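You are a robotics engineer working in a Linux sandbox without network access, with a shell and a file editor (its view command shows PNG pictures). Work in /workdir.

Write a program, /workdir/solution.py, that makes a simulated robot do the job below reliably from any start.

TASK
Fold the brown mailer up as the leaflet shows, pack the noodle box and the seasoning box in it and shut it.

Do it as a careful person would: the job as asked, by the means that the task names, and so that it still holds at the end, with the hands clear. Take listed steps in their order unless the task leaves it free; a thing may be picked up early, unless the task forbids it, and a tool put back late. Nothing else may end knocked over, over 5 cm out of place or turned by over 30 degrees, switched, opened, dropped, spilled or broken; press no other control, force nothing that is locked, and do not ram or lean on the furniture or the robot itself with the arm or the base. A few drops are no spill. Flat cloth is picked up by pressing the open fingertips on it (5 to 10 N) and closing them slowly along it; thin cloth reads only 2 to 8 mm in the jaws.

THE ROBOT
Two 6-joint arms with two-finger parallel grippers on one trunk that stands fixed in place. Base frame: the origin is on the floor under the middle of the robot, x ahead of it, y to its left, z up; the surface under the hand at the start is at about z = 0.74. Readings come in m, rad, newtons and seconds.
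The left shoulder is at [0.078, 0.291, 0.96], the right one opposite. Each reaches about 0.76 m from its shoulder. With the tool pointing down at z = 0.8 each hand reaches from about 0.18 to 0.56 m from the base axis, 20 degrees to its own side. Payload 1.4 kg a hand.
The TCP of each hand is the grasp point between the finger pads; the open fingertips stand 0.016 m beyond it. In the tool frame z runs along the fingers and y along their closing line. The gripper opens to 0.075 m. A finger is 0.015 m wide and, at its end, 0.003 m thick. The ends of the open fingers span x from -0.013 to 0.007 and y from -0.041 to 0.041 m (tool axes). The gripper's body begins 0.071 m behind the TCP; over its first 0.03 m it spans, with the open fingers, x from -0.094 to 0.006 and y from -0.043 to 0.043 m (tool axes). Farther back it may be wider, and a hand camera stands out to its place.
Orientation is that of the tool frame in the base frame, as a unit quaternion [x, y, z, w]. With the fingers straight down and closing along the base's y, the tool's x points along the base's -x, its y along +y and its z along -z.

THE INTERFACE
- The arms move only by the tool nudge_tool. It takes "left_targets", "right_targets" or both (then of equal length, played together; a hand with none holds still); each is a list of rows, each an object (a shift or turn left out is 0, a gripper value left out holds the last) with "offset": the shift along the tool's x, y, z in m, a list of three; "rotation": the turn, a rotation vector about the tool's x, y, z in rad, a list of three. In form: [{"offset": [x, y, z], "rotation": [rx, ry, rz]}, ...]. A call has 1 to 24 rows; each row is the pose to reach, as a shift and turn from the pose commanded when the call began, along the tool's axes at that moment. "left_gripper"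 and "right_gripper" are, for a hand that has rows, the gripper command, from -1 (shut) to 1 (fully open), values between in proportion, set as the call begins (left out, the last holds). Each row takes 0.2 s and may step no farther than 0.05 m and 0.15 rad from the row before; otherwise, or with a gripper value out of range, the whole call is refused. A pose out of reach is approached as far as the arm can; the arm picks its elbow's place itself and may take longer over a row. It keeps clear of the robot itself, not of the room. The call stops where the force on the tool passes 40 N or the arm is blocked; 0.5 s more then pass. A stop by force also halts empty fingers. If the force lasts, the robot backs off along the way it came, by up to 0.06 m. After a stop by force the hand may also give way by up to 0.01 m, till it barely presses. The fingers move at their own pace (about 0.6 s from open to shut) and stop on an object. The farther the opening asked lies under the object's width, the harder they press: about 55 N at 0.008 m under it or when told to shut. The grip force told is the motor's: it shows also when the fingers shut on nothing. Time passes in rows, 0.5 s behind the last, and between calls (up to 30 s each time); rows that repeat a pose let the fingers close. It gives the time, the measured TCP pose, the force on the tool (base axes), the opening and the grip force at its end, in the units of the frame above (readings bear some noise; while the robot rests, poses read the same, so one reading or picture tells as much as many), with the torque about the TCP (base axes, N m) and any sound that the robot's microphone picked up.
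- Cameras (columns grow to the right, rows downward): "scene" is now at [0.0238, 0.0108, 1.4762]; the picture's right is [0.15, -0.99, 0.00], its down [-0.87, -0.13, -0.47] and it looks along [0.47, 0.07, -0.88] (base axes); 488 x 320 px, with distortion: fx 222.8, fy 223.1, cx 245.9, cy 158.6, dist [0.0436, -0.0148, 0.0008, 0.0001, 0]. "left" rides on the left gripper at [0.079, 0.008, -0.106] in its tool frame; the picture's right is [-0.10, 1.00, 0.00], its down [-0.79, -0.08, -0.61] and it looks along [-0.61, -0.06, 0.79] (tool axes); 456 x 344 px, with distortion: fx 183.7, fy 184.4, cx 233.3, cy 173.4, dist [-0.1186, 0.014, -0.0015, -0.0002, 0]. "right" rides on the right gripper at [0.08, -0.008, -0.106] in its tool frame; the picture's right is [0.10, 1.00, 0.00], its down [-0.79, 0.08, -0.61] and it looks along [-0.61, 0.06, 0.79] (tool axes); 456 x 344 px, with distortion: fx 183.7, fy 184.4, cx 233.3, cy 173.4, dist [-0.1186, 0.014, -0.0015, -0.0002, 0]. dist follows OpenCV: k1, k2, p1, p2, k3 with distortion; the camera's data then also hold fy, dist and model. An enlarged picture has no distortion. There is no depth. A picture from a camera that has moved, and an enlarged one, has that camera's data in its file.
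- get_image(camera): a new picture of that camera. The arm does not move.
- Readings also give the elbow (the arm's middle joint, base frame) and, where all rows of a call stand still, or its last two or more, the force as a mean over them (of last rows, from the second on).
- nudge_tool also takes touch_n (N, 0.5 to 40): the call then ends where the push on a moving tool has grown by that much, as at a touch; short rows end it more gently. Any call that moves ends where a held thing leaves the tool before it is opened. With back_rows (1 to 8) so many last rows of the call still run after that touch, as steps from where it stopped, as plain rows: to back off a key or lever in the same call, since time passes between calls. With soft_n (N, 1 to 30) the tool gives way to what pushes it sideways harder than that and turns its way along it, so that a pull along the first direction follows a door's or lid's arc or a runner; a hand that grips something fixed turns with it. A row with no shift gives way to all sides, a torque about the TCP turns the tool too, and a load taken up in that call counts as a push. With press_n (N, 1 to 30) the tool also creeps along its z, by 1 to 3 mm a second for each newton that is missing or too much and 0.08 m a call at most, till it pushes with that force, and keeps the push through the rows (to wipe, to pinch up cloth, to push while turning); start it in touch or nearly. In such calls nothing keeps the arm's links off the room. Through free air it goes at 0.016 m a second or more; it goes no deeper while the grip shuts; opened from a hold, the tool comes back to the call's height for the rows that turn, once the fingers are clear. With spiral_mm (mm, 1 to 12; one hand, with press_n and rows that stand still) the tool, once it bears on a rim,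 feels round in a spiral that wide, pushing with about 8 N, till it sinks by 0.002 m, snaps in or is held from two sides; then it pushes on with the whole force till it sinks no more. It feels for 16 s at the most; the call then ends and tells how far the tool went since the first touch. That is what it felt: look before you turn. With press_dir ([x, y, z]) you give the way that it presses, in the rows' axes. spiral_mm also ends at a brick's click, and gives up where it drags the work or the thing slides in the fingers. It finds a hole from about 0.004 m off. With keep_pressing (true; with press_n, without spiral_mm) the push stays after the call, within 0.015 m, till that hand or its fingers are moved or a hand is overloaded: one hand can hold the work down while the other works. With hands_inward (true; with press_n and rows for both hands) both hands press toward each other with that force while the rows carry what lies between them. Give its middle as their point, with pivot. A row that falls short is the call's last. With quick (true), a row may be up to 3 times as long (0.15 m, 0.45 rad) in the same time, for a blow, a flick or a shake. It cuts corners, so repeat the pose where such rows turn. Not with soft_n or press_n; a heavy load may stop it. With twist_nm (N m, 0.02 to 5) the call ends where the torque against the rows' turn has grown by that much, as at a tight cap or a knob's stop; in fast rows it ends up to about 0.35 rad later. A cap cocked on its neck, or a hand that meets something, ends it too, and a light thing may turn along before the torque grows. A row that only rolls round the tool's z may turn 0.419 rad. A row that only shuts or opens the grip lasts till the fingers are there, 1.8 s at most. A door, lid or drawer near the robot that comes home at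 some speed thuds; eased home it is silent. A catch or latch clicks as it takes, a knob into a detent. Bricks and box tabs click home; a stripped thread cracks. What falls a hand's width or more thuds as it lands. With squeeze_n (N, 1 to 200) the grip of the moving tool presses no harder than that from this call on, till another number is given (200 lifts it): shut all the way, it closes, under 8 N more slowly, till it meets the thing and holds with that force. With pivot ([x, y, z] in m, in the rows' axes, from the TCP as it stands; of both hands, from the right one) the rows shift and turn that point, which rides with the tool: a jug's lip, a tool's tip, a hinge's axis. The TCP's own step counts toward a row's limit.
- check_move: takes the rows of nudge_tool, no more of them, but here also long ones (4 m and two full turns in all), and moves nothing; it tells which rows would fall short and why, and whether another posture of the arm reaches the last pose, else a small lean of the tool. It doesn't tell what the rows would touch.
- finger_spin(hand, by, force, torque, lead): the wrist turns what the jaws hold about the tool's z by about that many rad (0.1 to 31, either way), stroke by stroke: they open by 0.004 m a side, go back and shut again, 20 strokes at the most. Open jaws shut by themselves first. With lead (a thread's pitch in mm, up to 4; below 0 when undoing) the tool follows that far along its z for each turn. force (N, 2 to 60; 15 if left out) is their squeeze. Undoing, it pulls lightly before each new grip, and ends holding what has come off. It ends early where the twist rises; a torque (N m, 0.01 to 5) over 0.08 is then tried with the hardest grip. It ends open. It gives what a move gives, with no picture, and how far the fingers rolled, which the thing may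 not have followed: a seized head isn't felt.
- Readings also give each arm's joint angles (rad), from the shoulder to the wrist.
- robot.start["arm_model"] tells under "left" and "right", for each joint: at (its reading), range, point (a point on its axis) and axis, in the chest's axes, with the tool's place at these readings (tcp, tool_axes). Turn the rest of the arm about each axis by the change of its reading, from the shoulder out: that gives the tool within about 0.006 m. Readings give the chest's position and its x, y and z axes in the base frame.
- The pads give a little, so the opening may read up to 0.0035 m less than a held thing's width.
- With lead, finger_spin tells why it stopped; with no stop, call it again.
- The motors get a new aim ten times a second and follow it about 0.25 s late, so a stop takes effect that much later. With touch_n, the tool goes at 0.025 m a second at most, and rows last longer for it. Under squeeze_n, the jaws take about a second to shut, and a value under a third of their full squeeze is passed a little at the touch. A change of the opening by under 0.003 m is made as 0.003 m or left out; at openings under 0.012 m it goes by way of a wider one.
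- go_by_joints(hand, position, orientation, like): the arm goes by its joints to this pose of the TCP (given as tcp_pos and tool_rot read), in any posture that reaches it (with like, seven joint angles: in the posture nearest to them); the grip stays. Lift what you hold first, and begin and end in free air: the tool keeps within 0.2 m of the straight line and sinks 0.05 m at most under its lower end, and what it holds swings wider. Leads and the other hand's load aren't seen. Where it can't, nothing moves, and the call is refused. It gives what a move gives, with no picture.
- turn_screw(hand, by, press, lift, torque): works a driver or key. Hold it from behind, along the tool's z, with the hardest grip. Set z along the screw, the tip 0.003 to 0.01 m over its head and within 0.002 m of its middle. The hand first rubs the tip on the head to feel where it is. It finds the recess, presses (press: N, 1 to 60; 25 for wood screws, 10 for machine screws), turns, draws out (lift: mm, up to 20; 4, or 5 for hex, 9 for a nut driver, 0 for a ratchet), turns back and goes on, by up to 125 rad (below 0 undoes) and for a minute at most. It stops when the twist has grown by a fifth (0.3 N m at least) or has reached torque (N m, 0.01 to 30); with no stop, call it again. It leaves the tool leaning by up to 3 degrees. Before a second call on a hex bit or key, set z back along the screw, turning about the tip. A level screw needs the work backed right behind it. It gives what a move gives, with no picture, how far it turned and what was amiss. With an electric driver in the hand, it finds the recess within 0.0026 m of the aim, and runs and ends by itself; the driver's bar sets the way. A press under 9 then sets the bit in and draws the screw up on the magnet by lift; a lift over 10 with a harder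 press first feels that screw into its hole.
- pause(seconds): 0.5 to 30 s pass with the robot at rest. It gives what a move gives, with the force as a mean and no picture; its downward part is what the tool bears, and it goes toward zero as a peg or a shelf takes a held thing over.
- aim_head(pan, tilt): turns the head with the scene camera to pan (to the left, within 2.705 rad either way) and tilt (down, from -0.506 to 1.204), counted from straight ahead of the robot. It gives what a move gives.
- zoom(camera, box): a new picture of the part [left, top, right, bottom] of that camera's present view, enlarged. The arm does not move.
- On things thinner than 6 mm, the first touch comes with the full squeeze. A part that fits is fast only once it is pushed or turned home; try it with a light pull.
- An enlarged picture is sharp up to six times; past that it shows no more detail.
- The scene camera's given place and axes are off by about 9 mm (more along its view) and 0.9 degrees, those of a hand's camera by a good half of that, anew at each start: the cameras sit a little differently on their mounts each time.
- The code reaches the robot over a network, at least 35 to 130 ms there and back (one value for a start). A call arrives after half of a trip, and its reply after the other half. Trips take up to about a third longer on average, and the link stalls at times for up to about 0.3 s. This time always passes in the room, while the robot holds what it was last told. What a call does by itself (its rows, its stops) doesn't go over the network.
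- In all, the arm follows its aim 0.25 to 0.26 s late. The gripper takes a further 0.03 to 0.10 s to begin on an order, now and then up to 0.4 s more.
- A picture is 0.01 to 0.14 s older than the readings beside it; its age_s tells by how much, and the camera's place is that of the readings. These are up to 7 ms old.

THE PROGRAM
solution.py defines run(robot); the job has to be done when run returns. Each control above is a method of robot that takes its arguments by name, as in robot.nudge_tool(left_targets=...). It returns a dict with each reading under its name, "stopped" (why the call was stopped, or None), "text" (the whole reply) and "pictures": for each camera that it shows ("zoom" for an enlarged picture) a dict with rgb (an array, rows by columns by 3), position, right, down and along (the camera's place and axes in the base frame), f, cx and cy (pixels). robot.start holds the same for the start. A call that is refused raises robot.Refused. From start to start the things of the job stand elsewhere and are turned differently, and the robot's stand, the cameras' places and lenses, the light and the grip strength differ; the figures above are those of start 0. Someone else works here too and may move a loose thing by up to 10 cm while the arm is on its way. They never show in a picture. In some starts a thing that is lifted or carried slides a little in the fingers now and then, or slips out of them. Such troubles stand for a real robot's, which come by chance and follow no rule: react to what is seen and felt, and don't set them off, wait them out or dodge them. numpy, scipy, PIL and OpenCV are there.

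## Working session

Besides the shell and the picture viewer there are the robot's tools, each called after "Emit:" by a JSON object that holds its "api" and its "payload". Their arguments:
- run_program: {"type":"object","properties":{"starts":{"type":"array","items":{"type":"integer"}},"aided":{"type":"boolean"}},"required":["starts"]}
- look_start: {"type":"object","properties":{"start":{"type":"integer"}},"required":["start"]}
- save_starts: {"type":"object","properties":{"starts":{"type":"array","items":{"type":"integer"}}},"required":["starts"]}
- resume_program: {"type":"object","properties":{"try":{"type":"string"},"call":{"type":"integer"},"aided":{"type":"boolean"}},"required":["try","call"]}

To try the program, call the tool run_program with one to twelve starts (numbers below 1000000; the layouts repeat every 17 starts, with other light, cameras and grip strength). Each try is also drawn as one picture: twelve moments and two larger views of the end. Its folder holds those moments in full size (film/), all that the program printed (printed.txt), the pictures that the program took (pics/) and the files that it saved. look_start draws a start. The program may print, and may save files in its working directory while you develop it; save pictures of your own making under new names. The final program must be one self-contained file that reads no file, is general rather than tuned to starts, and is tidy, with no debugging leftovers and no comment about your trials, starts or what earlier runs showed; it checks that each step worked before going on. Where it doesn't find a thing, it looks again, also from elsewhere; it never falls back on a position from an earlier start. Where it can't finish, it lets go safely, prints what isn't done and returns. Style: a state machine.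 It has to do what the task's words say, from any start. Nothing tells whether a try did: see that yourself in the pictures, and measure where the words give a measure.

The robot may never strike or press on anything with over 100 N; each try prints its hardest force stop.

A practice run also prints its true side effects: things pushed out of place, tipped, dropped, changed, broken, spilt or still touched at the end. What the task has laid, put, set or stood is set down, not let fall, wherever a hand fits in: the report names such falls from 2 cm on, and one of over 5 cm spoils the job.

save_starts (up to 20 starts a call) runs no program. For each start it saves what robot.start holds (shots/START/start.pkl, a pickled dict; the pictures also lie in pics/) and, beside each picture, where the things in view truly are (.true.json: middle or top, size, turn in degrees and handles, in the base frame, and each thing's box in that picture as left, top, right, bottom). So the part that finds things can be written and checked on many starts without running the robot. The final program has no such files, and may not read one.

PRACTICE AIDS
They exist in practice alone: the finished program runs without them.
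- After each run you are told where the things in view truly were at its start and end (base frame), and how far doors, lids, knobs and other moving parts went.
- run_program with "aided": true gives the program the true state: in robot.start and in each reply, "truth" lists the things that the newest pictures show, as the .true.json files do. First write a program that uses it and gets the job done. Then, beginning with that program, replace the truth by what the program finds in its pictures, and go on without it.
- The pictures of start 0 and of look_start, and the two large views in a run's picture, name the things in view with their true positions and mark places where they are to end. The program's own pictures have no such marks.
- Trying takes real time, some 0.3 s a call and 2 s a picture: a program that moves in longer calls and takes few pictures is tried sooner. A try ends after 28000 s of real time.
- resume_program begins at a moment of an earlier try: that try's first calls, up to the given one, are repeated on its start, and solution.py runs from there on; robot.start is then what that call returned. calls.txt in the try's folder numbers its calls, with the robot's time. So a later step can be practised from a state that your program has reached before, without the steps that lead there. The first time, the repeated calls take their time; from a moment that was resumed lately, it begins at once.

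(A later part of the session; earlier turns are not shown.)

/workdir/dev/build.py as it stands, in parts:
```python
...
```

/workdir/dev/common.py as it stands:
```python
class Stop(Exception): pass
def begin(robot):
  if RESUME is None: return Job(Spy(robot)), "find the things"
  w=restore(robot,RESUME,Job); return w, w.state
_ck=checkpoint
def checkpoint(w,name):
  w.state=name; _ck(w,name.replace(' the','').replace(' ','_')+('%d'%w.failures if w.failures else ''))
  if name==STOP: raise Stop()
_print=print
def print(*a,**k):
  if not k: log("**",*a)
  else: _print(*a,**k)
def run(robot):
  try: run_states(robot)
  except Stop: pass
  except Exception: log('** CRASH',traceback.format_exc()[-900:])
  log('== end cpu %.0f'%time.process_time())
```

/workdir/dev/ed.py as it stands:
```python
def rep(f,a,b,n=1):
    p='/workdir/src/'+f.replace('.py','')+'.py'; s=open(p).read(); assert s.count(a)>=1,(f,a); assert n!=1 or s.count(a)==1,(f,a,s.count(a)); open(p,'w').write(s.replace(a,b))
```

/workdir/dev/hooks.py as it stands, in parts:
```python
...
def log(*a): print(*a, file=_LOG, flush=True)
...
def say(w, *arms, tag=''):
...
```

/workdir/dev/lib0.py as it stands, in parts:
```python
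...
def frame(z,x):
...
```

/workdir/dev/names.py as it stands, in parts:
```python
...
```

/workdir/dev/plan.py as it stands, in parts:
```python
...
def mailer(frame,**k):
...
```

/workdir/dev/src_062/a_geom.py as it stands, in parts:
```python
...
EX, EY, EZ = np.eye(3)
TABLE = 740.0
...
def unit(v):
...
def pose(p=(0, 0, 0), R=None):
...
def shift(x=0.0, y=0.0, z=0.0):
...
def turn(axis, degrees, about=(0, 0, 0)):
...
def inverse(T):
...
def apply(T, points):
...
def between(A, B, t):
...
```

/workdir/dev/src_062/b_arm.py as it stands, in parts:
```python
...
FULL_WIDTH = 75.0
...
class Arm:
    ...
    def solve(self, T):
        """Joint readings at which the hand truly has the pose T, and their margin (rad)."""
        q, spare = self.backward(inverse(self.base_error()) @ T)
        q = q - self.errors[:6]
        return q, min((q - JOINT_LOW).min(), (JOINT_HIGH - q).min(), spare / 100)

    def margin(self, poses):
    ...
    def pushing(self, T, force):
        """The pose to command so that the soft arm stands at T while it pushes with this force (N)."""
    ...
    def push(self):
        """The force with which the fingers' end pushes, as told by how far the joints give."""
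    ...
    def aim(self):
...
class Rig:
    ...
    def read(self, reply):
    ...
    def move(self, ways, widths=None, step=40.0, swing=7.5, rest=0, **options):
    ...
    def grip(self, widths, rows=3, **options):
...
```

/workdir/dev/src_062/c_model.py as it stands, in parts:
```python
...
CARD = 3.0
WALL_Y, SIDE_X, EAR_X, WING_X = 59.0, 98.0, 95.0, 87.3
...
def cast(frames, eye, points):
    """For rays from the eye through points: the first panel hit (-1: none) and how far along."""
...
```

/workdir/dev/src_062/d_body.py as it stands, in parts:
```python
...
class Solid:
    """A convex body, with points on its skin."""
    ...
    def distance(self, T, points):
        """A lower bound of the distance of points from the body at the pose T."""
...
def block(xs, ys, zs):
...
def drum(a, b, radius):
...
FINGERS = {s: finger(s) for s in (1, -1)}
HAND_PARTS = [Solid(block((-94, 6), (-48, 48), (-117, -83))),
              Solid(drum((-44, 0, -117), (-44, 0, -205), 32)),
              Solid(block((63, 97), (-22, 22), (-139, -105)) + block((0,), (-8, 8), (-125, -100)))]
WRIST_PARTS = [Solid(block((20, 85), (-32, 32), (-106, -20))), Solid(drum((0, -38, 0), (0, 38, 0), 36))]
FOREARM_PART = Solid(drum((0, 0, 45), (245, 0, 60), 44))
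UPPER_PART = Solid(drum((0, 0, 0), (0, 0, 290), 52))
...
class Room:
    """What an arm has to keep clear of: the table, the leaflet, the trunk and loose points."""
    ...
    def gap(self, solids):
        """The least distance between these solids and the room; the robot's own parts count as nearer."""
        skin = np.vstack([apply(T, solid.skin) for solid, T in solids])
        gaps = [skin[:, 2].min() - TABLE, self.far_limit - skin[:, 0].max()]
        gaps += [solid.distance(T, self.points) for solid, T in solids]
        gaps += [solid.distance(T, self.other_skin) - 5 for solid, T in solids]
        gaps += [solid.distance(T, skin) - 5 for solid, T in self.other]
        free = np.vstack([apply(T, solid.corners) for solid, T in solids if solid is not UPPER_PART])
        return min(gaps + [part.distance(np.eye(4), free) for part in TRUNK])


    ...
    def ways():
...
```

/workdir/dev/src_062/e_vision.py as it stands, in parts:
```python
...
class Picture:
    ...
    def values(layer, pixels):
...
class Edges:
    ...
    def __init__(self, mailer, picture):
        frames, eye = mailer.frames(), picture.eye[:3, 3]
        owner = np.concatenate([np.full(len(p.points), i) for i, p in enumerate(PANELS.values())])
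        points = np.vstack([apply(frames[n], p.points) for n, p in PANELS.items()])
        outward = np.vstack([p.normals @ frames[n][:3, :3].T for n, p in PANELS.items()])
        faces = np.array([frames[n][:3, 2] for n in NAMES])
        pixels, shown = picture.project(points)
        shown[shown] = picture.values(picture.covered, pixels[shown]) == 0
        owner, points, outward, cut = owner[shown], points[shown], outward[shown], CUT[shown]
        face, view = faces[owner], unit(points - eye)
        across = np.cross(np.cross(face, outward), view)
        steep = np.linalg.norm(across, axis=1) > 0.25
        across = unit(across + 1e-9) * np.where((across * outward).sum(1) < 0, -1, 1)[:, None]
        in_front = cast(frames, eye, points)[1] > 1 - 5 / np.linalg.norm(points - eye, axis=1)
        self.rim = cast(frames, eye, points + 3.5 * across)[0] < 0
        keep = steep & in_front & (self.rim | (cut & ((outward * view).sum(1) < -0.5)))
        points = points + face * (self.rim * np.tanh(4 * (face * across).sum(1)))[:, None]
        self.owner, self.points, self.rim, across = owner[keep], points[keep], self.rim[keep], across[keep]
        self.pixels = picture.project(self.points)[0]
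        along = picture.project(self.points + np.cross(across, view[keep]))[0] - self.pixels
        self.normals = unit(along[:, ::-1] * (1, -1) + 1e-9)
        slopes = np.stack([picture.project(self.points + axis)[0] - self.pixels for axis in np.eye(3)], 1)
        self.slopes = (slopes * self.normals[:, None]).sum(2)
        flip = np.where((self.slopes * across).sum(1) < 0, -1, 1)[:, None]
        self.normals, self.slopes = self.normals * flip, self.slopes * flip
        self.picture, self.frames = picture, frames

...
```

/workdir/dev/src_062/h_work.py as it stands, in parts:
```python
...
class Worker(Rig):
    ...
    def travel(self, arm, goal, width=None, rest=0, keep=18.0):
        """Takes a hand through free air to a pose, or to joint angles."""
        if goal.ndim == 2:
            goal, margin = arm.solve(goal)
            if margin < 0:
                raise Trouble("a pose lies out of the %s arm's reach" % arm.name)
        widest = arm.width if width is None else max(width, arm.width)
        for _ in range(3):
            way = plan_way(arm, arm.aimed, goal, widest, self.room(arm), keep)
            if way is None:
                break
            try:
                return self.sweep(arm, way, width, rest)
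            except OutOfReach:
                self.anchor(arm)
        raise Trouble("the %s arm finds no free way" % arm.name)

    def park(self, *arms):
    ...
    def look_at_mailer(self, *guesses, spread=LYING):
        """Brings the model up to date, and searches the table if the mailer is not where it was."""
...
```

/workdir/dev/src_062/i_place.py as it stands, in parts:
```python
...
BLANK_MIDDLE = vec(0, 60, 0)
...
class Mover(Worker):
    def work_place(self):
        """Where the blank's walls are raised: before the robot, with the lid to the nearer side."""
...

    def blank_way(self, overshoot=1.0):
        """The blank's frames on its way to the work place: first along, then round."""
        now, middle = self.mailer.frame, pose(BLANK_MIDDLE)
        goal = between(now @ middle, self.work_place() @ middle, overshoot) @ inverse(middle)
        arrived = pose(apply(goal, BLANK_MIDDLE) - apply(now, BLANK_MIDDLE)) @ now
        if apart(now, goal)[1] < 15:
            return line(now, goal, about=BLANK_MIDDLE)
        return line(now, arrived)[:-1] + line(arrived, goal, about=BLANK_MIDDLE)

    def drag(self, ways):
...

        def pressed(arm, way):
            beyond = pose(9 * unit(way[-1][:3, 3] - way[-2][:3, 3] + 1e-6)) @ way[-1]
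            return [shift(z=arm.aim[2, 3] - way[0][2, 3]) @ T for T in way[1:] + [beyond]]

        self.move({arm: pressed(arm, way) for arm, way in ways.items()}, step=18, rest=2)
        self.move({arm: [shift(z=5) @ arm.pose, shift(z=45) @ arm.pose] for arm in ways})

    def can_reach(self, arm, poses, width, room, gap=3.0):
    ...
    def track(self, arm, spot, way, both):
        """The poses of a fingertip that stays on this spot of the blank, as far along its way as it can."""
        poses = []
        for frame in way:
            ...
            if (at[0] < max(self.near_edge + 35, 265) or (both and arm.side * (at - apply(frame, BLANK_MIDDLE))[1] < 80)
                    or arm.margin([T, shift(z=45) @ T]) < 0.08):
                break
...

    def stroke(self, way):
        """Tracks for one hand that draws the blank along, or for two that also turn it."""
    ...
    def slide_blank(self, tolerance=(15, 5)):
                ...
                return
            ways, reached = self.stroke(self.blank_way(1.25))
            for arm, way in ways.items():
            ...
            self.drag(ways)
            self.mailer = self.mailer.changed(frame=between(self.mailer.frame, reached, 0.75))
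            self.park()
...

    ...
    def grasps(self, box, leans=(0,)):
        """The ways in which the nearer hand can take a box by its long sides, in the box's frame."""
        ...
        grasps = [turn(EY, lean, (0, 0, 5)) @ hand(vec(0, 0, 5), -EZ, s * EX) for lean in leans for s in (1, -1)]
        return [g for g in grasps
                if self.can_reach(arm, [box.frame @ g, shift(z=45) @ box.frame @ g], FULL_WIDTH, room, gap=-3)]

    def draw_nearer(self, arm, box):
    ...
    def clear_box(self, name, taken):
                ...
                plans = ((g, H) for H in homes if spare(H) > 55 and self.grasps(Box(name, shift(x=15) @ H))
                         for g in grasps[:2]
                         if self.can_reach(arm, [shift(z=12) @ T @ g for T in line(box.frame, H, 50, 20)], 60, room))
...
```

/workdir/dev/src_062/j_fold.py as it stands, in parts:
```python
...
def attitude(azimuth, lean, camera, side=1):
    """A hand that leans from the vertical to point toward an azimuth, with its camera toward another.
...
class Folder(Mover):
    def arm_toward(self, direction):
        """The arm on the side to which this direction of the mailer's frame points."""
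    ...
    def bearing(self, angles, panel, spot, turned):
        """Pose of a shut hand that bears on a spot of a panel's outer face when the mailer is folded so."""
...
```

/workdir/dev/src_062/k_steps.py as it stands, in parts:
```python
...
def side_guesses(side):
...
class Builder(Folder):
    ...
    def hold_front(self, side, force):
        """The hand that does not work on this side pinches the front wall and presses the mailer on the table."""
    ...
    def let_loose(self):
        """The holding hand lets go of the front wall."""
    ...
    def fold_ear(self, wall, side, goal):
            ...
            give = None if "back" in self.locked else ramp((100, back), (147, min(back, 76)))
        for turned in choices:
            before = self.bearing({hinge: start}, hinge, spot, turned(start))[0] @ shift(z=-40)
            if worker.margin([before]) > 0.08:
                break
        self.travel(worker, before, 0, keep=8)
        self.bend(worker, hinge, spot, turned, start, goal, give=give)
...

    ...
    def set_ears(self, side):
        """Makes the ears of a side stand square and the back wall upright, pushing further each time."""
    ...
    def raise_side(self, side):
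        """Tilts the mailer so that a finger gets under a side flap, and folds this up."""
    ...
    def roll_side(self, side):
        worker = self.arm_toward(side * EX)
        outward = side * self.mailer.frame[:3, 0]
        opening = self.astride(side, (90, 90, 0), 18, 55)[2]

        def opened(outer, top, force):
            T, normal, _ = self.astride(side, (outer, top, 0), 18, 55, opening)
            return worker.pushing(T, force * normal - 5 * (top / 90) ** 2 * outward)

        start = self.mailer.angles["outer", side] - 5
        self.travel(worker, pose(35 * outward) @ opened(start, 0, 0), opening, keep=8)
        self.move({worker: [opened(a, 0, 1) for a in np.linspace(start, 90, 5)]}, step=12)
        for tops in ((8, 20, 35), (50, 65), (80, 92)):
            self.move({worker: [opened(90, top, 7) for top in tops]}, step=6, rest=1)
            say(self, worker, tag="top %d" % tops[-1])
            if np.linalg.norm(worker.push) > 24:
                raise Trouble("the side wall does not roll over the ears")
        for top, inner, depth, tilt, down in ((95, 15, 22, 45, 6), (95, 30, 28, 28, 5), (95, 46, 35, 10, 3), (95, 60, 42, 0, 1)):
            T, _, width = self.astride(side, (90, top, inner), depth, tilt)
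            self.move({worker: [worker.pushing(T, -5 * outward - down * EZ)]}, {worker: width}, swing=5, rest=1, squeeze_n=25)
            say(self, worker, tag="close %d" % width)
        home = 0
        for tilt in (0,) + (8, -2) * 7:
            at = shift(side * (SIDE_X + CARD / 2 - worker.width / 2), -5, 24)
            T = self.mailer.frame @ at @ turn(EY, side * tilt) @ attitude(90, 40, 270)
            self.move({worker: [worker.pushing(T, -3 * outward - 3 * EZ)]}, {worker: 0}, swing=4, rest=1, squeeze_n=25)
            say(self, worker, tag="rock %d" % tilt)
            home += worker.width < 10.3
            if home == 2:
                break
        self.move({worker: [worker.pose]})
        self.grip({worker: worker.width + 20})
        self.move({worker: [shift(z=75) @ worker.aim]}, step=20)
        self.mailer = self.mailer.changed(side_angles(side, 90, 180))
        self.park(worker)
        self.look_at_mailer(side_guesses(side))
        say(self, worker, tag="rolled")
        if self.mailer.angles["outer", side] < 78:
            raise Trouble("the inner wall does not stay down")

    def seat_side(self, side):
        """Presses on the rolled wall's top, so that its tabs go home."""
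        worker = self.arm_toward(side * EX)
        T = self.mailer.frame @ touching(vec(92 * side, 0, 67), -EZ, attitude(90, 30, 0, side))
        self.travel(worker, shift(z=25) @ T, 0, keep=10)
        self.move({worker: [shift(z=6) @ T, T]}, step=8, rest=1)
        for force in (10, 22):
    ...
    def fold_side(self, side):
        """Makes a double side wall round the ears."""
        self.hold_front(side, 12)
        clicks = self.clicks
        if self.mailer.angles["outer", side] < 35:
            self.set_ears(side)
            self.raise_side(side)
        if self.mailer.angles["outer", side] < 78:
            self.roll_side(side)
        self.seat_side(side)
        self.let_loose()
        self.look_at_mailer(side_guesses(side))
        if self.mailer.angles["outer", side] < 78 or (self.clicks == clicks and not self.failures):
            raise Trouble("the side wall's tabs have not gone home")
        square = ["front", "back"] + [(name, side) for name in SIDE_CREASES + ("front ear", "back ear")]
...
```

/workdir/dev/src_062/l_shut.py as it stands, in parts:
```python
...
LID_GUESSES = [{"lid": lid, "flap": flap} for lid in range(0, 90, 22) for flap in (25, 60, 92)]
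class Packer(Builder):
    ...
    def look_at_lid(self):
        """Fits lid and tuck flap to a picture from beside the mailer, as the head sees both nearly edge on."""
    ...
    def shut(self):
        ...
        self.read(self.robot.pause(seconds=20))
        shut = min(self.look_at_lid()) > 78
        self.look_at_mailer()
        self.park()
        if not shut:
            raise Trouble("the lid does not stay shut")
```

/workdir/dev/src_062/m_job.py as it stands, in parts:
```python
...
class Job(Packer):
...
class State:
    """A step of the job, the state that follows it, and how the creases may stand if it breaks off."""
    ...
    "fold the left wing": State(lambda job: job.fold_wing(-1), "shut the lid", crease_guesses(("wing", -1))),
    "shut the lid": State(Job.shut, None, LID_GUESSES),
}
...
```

View /tmp/a.png

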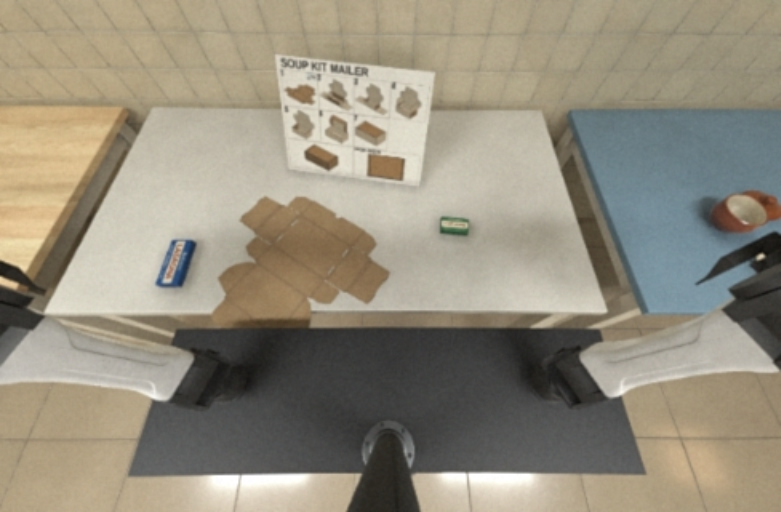

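```bash
cd /workdir; python3 - <<'E'
exec(open('/workdir/dev/ed.py').read())
rep('e_vision',"self.rim = cast(frames, eye, points + 3.5 * across)[0] < 0","self.rim = np.all([cast(frames, eye, points + beyond * across)[0] < 0 for beyond in (1.2, 3.5)], axis=0)")
# self collision
rep('d_body','''HAND_PARTS = [Solid(block((-94, 6), (-48, 48), (-117, -83))),
              Solid(drum((-44, 0, -117), (-44, 0, -205), 32)),
              Solid(block((63, 97), (-22, 22), (-139, -105)) + block((0,), (-8, 8), (-125, -100)))]
''','''CAMERA_PART = Solid(block((63, 97), (-22, 22), (-139, -105)) + block((0,), (-8, 8), (-125, -100)))
HAND_PARTS = [Solid(block((-94, 6), (-48, 48), (-117, -83))), Solid(drum((-44, 0, -117), (-44, 0, -205), 32)),
              CAMERA_PART]
''')
rep('d_body','''        """The least distance between these solids and the room; the robot's own parts count as nearer."""
        skin = np.vstack([apply(T, solid.skin) for solid, T in solids])
        gaps = [skin[:, 2].min() - TABLE, self.far_limit - skin[:, 0].max()]
''','''        """The least distance between an arm's solids and the room; the robot's own parts count as nearer."""
        skin, poses = np.vstack([apply(T, solid.skin) for solid, T in solids]), dict(solids)
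        folded = UPPER_PART.distance(poses[UPPER_PART], apply(poses[CAMERA_PART], CAMERA_PART.skin))
        gaps = [skin[:, 2].min() - TABLE, self.far_limit - skin[:, 0].max(), 2 * (folded - 25)]
''')
rep('b_arm','spare / 100)','spare / 200)')
rep('h_work','''        widest = arm.width if width is None else max(width, arm.width)
        for _ in range(3):
''','''        if width is not None and width < arm.width - 10:
            self.grip({arm: width})
        widest = arm.width if width is None else max(width, arm.width)
        for _ in range(3):
''')
rep('k_steps','''        for turned in choices:
            before = self.bearing({hinge: start}, hinge, spot, turned(start))[0] @ shift(z=-40)
            if worker.margin([before]) > 0.08:
                break
''','''        for turned in choices:
            before = self.bearing({hinge: start}, hinge, spot, turned(start))[0] @ shift(z=-40)
            if self.can_reach(worker, [before], 0, Room([], self.far_limit), gap=6):
                break
''')
rep('i_place','''        return [g for g in grasps
                if self.can_reach(arm, [box.frame @ g, shift(z=45) @ box.frame @ g], FULL_WIDTH, room, gap=-3)]
''','''        return [g for g in grasps if self.can_reach(arm, [box.frame @ g], FULL_WIDTH, room, gap=-3)
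                and self.can_reach(arm, [shift(z=z) @ box.frame @ g for z in (12, 45)], FULL_WIDTH, room, gap=7)]
''')
rep('i_place',"for g in grasps[:2]","for g in grasps[:3]")
rep('i_place','''        def pressed(arm, way):
            beyond = pose(9 * unit(way[-1][:3, 3] - way[-2][:3, 3] + 1e-6)) @ way[-1]
            return [shift(z=arm.aim[2, 3] - way[0][2, 3]) @ T for T in way[1:] + [beyond]]

        self.move({arm: pressed(arm, way) for arm, way in ways.items()}, step=18, rest=2)
''','''        self.move({arm: [shift(z=arm.aim[2, 3] - way[0][2, 3]) @ T for T in way[1:]] for arm, way in ways.items()},
                  step=18, rest=2)
        for _ in range(4):
            lags = {arm: (way[-1] - arm.pose)[:2, 3] for arm, way in ways.items()}
            log("lag", *[lag.round() for lag in lags.values()], *[arm.push.round() for arm in ways])
            leads = {arm: [shift(*lag.clip(-14, 14)) @ arm.aim] for arm, lag in lags.items() if np.linalg.norm(lag) > 4}
            if not leads or any(arm.margin(lead) < 0.04 or np.linalg.norm(arm.push) > 24 for arm, lead in leads.items()):
                break
            self.move(leads, step=8, rest=2)
''')
rep('i_place','or arm.margin([T, shift(z=45) @ T]) < 0.08):','or arm.margin([T, shift(z=45) @ T]) < 0.12):')
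rep('i_place','''    def blank_way(self, overshoot=1.0):
        """The blank's frames on its way to the work place: first along, then round."""
        now, middle = self.mailer.frame, pose(BLANK_MIDDLE)
        goal = between(now @ middle, self.work_place() @ middle, overshoot) @ inverse(middle)
''','''    def blank_way(self):
        """The blank's frames on its way to the work place: first along, then round."""
        now, goal = self.mailer.frame, self.work_place()
''')
rep('i_place','self.stroke(self.blank_way(1.25))','self.stroke(self.blank_way())')
rep('i_place','between(self.mailer.frame, reached, 0.75))','between(self.mailer.frame, reached, 0.9))')
# side wall
rep('k_steps','''            say(self, worker, tag="close %d" % width)
        home = 0
        for tilt in (0,) + (8, -2) * 7:
            at = shift(side * (SIDE_X + CARD / 2 - worker.width / 2), -5, 24)
            T = self.mailer.frame @ at @ turn(EY, side * tilt) @ attitude(90, 40, 270)
            self.move({worker: [worker.pushing(T, -3 * outward - 3 * EZ)]}, {worker: 0}, swing=4, rest=1, squeeze_n=25)
            say(self, worker, tag="rock %d" % tilt)
            home += worker.width < 10.3
            if home == 2:
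                break
        self.move({worker: [worker.pose]})
''','''            say(self, worker, tag="close %d" % width)

    def on_side(self, side, width, tilt=0):
        """A hand astride the double wall, with its outer finger against it."""
        at = shift(side * (SIDE_X + CARD / 2 - width / 2), -5, 24)
        return self.mailer.frame @ at @ turn(EY, side * tilt) @ attitude(90, 40, 270)

    def squeeze_side(self, side):
        """Rocks the shut jaws till the tabs stand over their slots; a last tilt inward shears them down."""
        worker, outward = self.arm_toward(side * EX), side * self.mailer.frame[:3, 0]

        def rock(tilt, down=3):
            T = worker.pushing(self.on_side(side, worker.width, tilt), -3 * outward - down * EZ)
            self.move({worker: [T]}, {worker: 0}, swing=4, rest=1, squeeze_n=25)
            say(self, worker, tag="rock %d" % tilt)
            return worker.width < 10.3

        home = 0
        for tilt in (0,) + (8, -2) * 7:
            home += rock(tilt)
            if home == 2:
                break
        for tilt in (-6, -9 - self.failures):
            rock(tilt, 8)
        self.move({worker: [worker.pose]})
''')
rep('k_steps','''        self.hold_front(side, 12)
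        clicks = self.clicks
        if self.mailer.angles["outer", side] < 35:
            self.set_ears(side)
            self.raise_side(side)
        if self.mailer.angles["outer", side] < 78:
            self.roll_side(side)
        self.seat_side(side)
        self.let_loose()
        self.look_at_mailer(side_guesses(side))
        if self.mailer.angles["outer", side] < 78 or (self.clicks == clicks and not self.failures):
''','''        worker = self.arm_toward(side * EX)
        self.hold_front(side, 12)
        if self.mailer.angles["outer", side] < 35:
            self.set_ears(side)
            self.raise_side(side)
        if self.mailer.angles["outer", side] < 78:
            self.clicks = 0
            self.roll_side(side)
        elif not self.clicks:
            T = shift(5 * side, 0, 0) if False else self.on_side(side, 20)
            self.travel(worker, shift(z=60) @ T, 30, keep=8)
            self.move({worker: [T]}, step=12, rest=1)
        if not self.clicks:
            self.squeeze_side(side)
            self.seat_side(side)
        self.let_loose()
        self.look_at_mailer(side_guesses(side))
        if self.mailer.angles["outer", side] < 78 or not self.clicks:
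'''.replace("shift(5 * side, 0, 0) if False else self.on_side(side, 20)","self.on_side(side, 12)"))
# shutting
rep('l_shut','''        shut = min(self.look_at_lid()) > 78
        self.look_at_mailer()
        self.park()
        if not shut:
''','''        lid = self.look_at_lid()[0]
        self.park()
        if lid < 78:
''')
rep('m_job','State(Job.shut, None, LID_GUESSES)','State(Job.shut, None)')
E
grep -n "def shift" -A4 src/a_geom.py; sed -n '/def fold_side/,$p' src/k_steps.py
```

```text
60:def shift(x=0.0, y=0.0, z=0.0):
61-    return pose((x, y, z))
62-
63-
64-def turn(axis, degrees, about=(0, 0, 0)):
    def fold_side(self, side):
        """Makes a double side wall round the ears."""
        worker = self.arm_toward(side * EX)
        self.hold_front(side, 12)
        if self.mailer.angles["outer", side] < 35:
            self.set_ears(side)
            self.raise_side(side)
        if self.mailer.angles["outer", side] < 78:
            self.clicks = 0
            self.roll_side(side)
        elif not self.clicks:
            T = self.on_side(side, 12)
            self.travel(worker, shift(z=60) @ T, 30, keep=8)
            self.move({worker: [T]}, step=12, rest=1)
        if not self.clicks:
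            self.squeeze_side(side)
            self.seat_side(side)
        self.let_loose()
        self.look_at_mailer(side_guesses(side))
        if self.mailer.angles["outer", side] < 78 or not self.clicks:
            raise Trouble("the side wall's tabs have not gone home")
        square = ["front", "back"] + [(name, side) for name in SIDE_CREASES + ("front ear", "back ear")]
        self.mailer = self.mailer.changed(dict.fromkeys(square, 90.0))
        self.locked |= set(square)
```

```bash
cd /workdir && ls && wc -l src/* && python3 dev/build.py final && python3 dev/names.py; cat dev/dry.py; cat dev/plan.py
```

```text
dev
log.txt
pics
runs
shots
solution.py
src
start0
   118 src/a_geom.py
   260 src/b_arm.py
   133 src/c_model.py
   152 src/d_body.py
   160 src/e_vision.py
    61 src/f_calib.py
   120 src/g_survey.py
   237 src/h_work.py
   193 src/i_place.py
   146 src/j_fold.py
   337 src/k_steps.py
   244 src/l_shut.py
    88 src/m_job.py
  2249 total
unknown attrs {'CORNER', 'PITCH'}
unused ['run']
long lines [985, 1235, 1824, 1826, 1953, 1954, 1966] lines 2208
# dry.py checkpoint.pkl [state] [x=..] [lid=.. flap=..]: the dev solution with ideal arms and no pictures; prints least joint margin and gap to trunk/other arm per state
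import os,sys,pickle,time; ck=os.path.abspath(sys.argv[1]); os.chdir('/tmp'); G={}; exec(compile(open('/workdir/solution.py').read(),'solution.py','exec'),G); np=G['np']
opt={a.split('=')[0]:float(a.split('=')[1]) for a in sys.argv[2:] if '=' in a}; args=[a for a in sys.argv[2:] if '=' not in a]
G['log']=lambda *a:print(*a) if a and a[0]=='**' else None; G['say']=lambda *a,**k:None
n=[0,0]; t=[time.time()]; worst=[(9,''),(999,'')]
def cp(w,name): print('   ',n,'%.0fs'%(time.time()-t[0]),'margin %.2f %s gap %.0f %s'%(*worst[0],*worst[1])); print(name,end=''); t[0]=time.time(); worst[:]=[(9,''),(999,'')]
G['checkpoint']=cp
def play(s,tracks,widths=None,**o):
    n[0]+=1; n[1]+=max(map(len,tracks.values())); s.clicks+=1
    f=sys._getframe(1)
    while f.f_code.co_name in('move','steer','sweep','grip','travel','bend','park','approach'): f=f.f_back
    for a,r in tracks.items():
        a.aimed=a.joints=r[-1]; where=a.name[0]+':'+f.f_code.co_name
        worst[0]=min(worst[0],(min(a.solve(a.true_pose(q))[1] for q in r),where))
        o_=s.other(a); room=G['Room']([],9999,G['arm_solids'](o_,o_.joints,o_.width))
        worst[1]=min(worst[1],(min(room.gap([x for i,x in enumerate(G['arm_solids'](a,q,a.width)) if i>3]) for q in r[::-3]),where))
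    for a,w in (widths or {}).items(): a.width=max(w,3.0) if not (o.get('squeeze_n')==25 and w==0 and a.width>70) else 51.0
G['Rig'].play=play; G['Rig'].read=lambda s,r:None
G['Arm'].push=property(lambda s:np.array([0,0,-20.])); G['Arm'].pushing=lambda s,T,f:T
Wk=G['Worker']; Wk.fit_mailer=lambda *a,**k:True; Wk.look_at_box=lambda s,n:s.boxes[n]
Wk.hand_picture=lambda s,a:None; Wk.scene=lambda s,*a,**k:None
G['find_box']=lambda name,*a,**k:w.boxes.get(name) or G['Box'](name,w.mailer.frame@G['shift'](0,13,3))
class R:
    start={}; Refused=KeyError
    def __getattr__(s,n): return lambda **k:{'text':''}
G['_classes'](); _,_,e=pickle.load(open(ck,'rb')); e['__c']='Job'; w=G['_dec'](e,{}); w.robot=G['Spy'](R())
for k,v in dict(locked=set(),holder=None,failures=0,clicks=0,gaze=(0.0,1.1),**G['NEW_FIELDS']).items(): w.__dict__.setdefault(k,v)
for a in w.arms: a.__dict__.setdefault('load',[]); a.adrift=False
if 'edge' in opt: w.near_edge=opt.pop('edge')
w.mailer=w.mailer.changed(opt)
G['Packer'].look_at_lid=lambda s:(s.travel(s.right,s.mailer.frame@G['shift'](205,-20,180)@G['attitude'](175,52,180),75,keep=30),(s.mailer.angles['lid'],s.mailer.angles['flap']))[1]
import traceback
G['Job'].recover=lambda s,g:print([f.name+':%d'%f.lineno for f in traceback.extract_tb(sys.exc_info()[2])][2:])
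G['begin']=lambda r:(w,args[0].replace('_',' ') if args else w.state)
G['run_states'](R()); cp(w,'\n')
exec(open('/workdir/dev/load.py').read())
from scipy.optimize import minimize
ARMS={1:Arm('right'),-1:Arm('left')}
def att(az,lean,cam,s=1):
    "pointing azimuth, lean, camera azimuth in the mailer frame, mirrored for s=-1"
    return hand((0,0,0),vec(s*cos(az)*sin(lean),sin(az)*sin(lean),-cos(lean)),vec(s*cos(cam),sin(cam),0))
def mailer(frame,**k):
    a={}
    for n,v in k.items():
        n=n.replace('_',' ')
        if n in PANELS: a[n]=v
        else:
            for s,x in zip((1,-1),v if isinstance(v,tuple) else (v,v)): a[n,s]=x
    return Mailer(frame).changed(a)
def gaps(arm,T,width,m,touch=(),others=(),far=605):
    "margin(deg), gap of cards, gap of touched cards beyond the fingertip, table/trunk, other arm"
    q,mg=arm.solve(T); S=arm_solids(arm,q,width)
    P=mailer_points(m,but=touch); g1=min(s.distance(F,P) for s,F in S)
    g2=99
    if touch:
        P=mailer_points(m,but=[n for n in NAMES if n not in touch]); loc=apply(inverse(T),P); P=P[loc[:,2]<-12]
        if len(P): g2=min(s.distance(F,P) for s,F in S)
    body=[x for i,x in enumerate(S) if i not in (0,2)]
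    g3=Room([],far).gap(body)
    g4=99
    for O in others:
        sk=np.vstack([apply(F,s.skin) for s,F in O]); g4=min(g4,min(s.distance(F,sk) for s,F in S))
        sk=np.vstack([apply(F,s.skin) for s,F in S]); g4=min(g4,min(s.distance(F,sk) for s,F in O))
    return vec(np.degrees(mg),g1,g2,g3,g4)
def sol(arm,T,width=0): return arm_solids(arm,arm.solve(T)[0],width)
def draw(items,m,out='/tmp/a.png'):
    "items: list of solids lists; three orthographic views"
    ims=[]
    for (a,b,sa,sb,ca,cb) in ((1,0,-1,-1,0,380),(1,2,-1,-1,0,900),(0,2,1,-1,380,900)):
        im=np.full((460,460,3),255,np.uint8); f=lambda P:(np.c_[sa*(P[:,a]-ca),sb*(P[:,b]-cb)]*0.85+230).round().astype(np.int32)
        fr=m.frames()
        for n,p in PANELS.items(): cv2.polylines(im,[f(apply(fr[n],np.insert(p.outline,2,1.5,1)))],True,(20,80,160),1,cv2.LINE_AA)
        for S,c in zip(items,[(200,0,0),(0,140,0),(0,0,0),(160,0,160)]*3):
            for s,F in S: cv2.polylines(im,[cv2.convexHull(f(apply(F,s.corners)))],True,c,1,cv2.LINE_AA)
        ims.append(im)
    return np.hstack(ims)
def densify(s,step=7.0):
    h=ConvexHull(s.corners); P=[s.skin]
    for t in h.simplices:
        for i,j in ((0,1),(1,2),(0,2)):
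            a,b=s.corners[t[i]],s.corners[t[j]]; P.append(np.linspace(a,b,int(np.linalg.norm(a-b)/step)+2))
    s.skin=np.unique(np.vstack(P).round(0),axis=0)
for _s in [*FINGERS[1],*FINGERS[-1],*HAND_PARTS,*WRIST_PARTS]: densify(_s)
```

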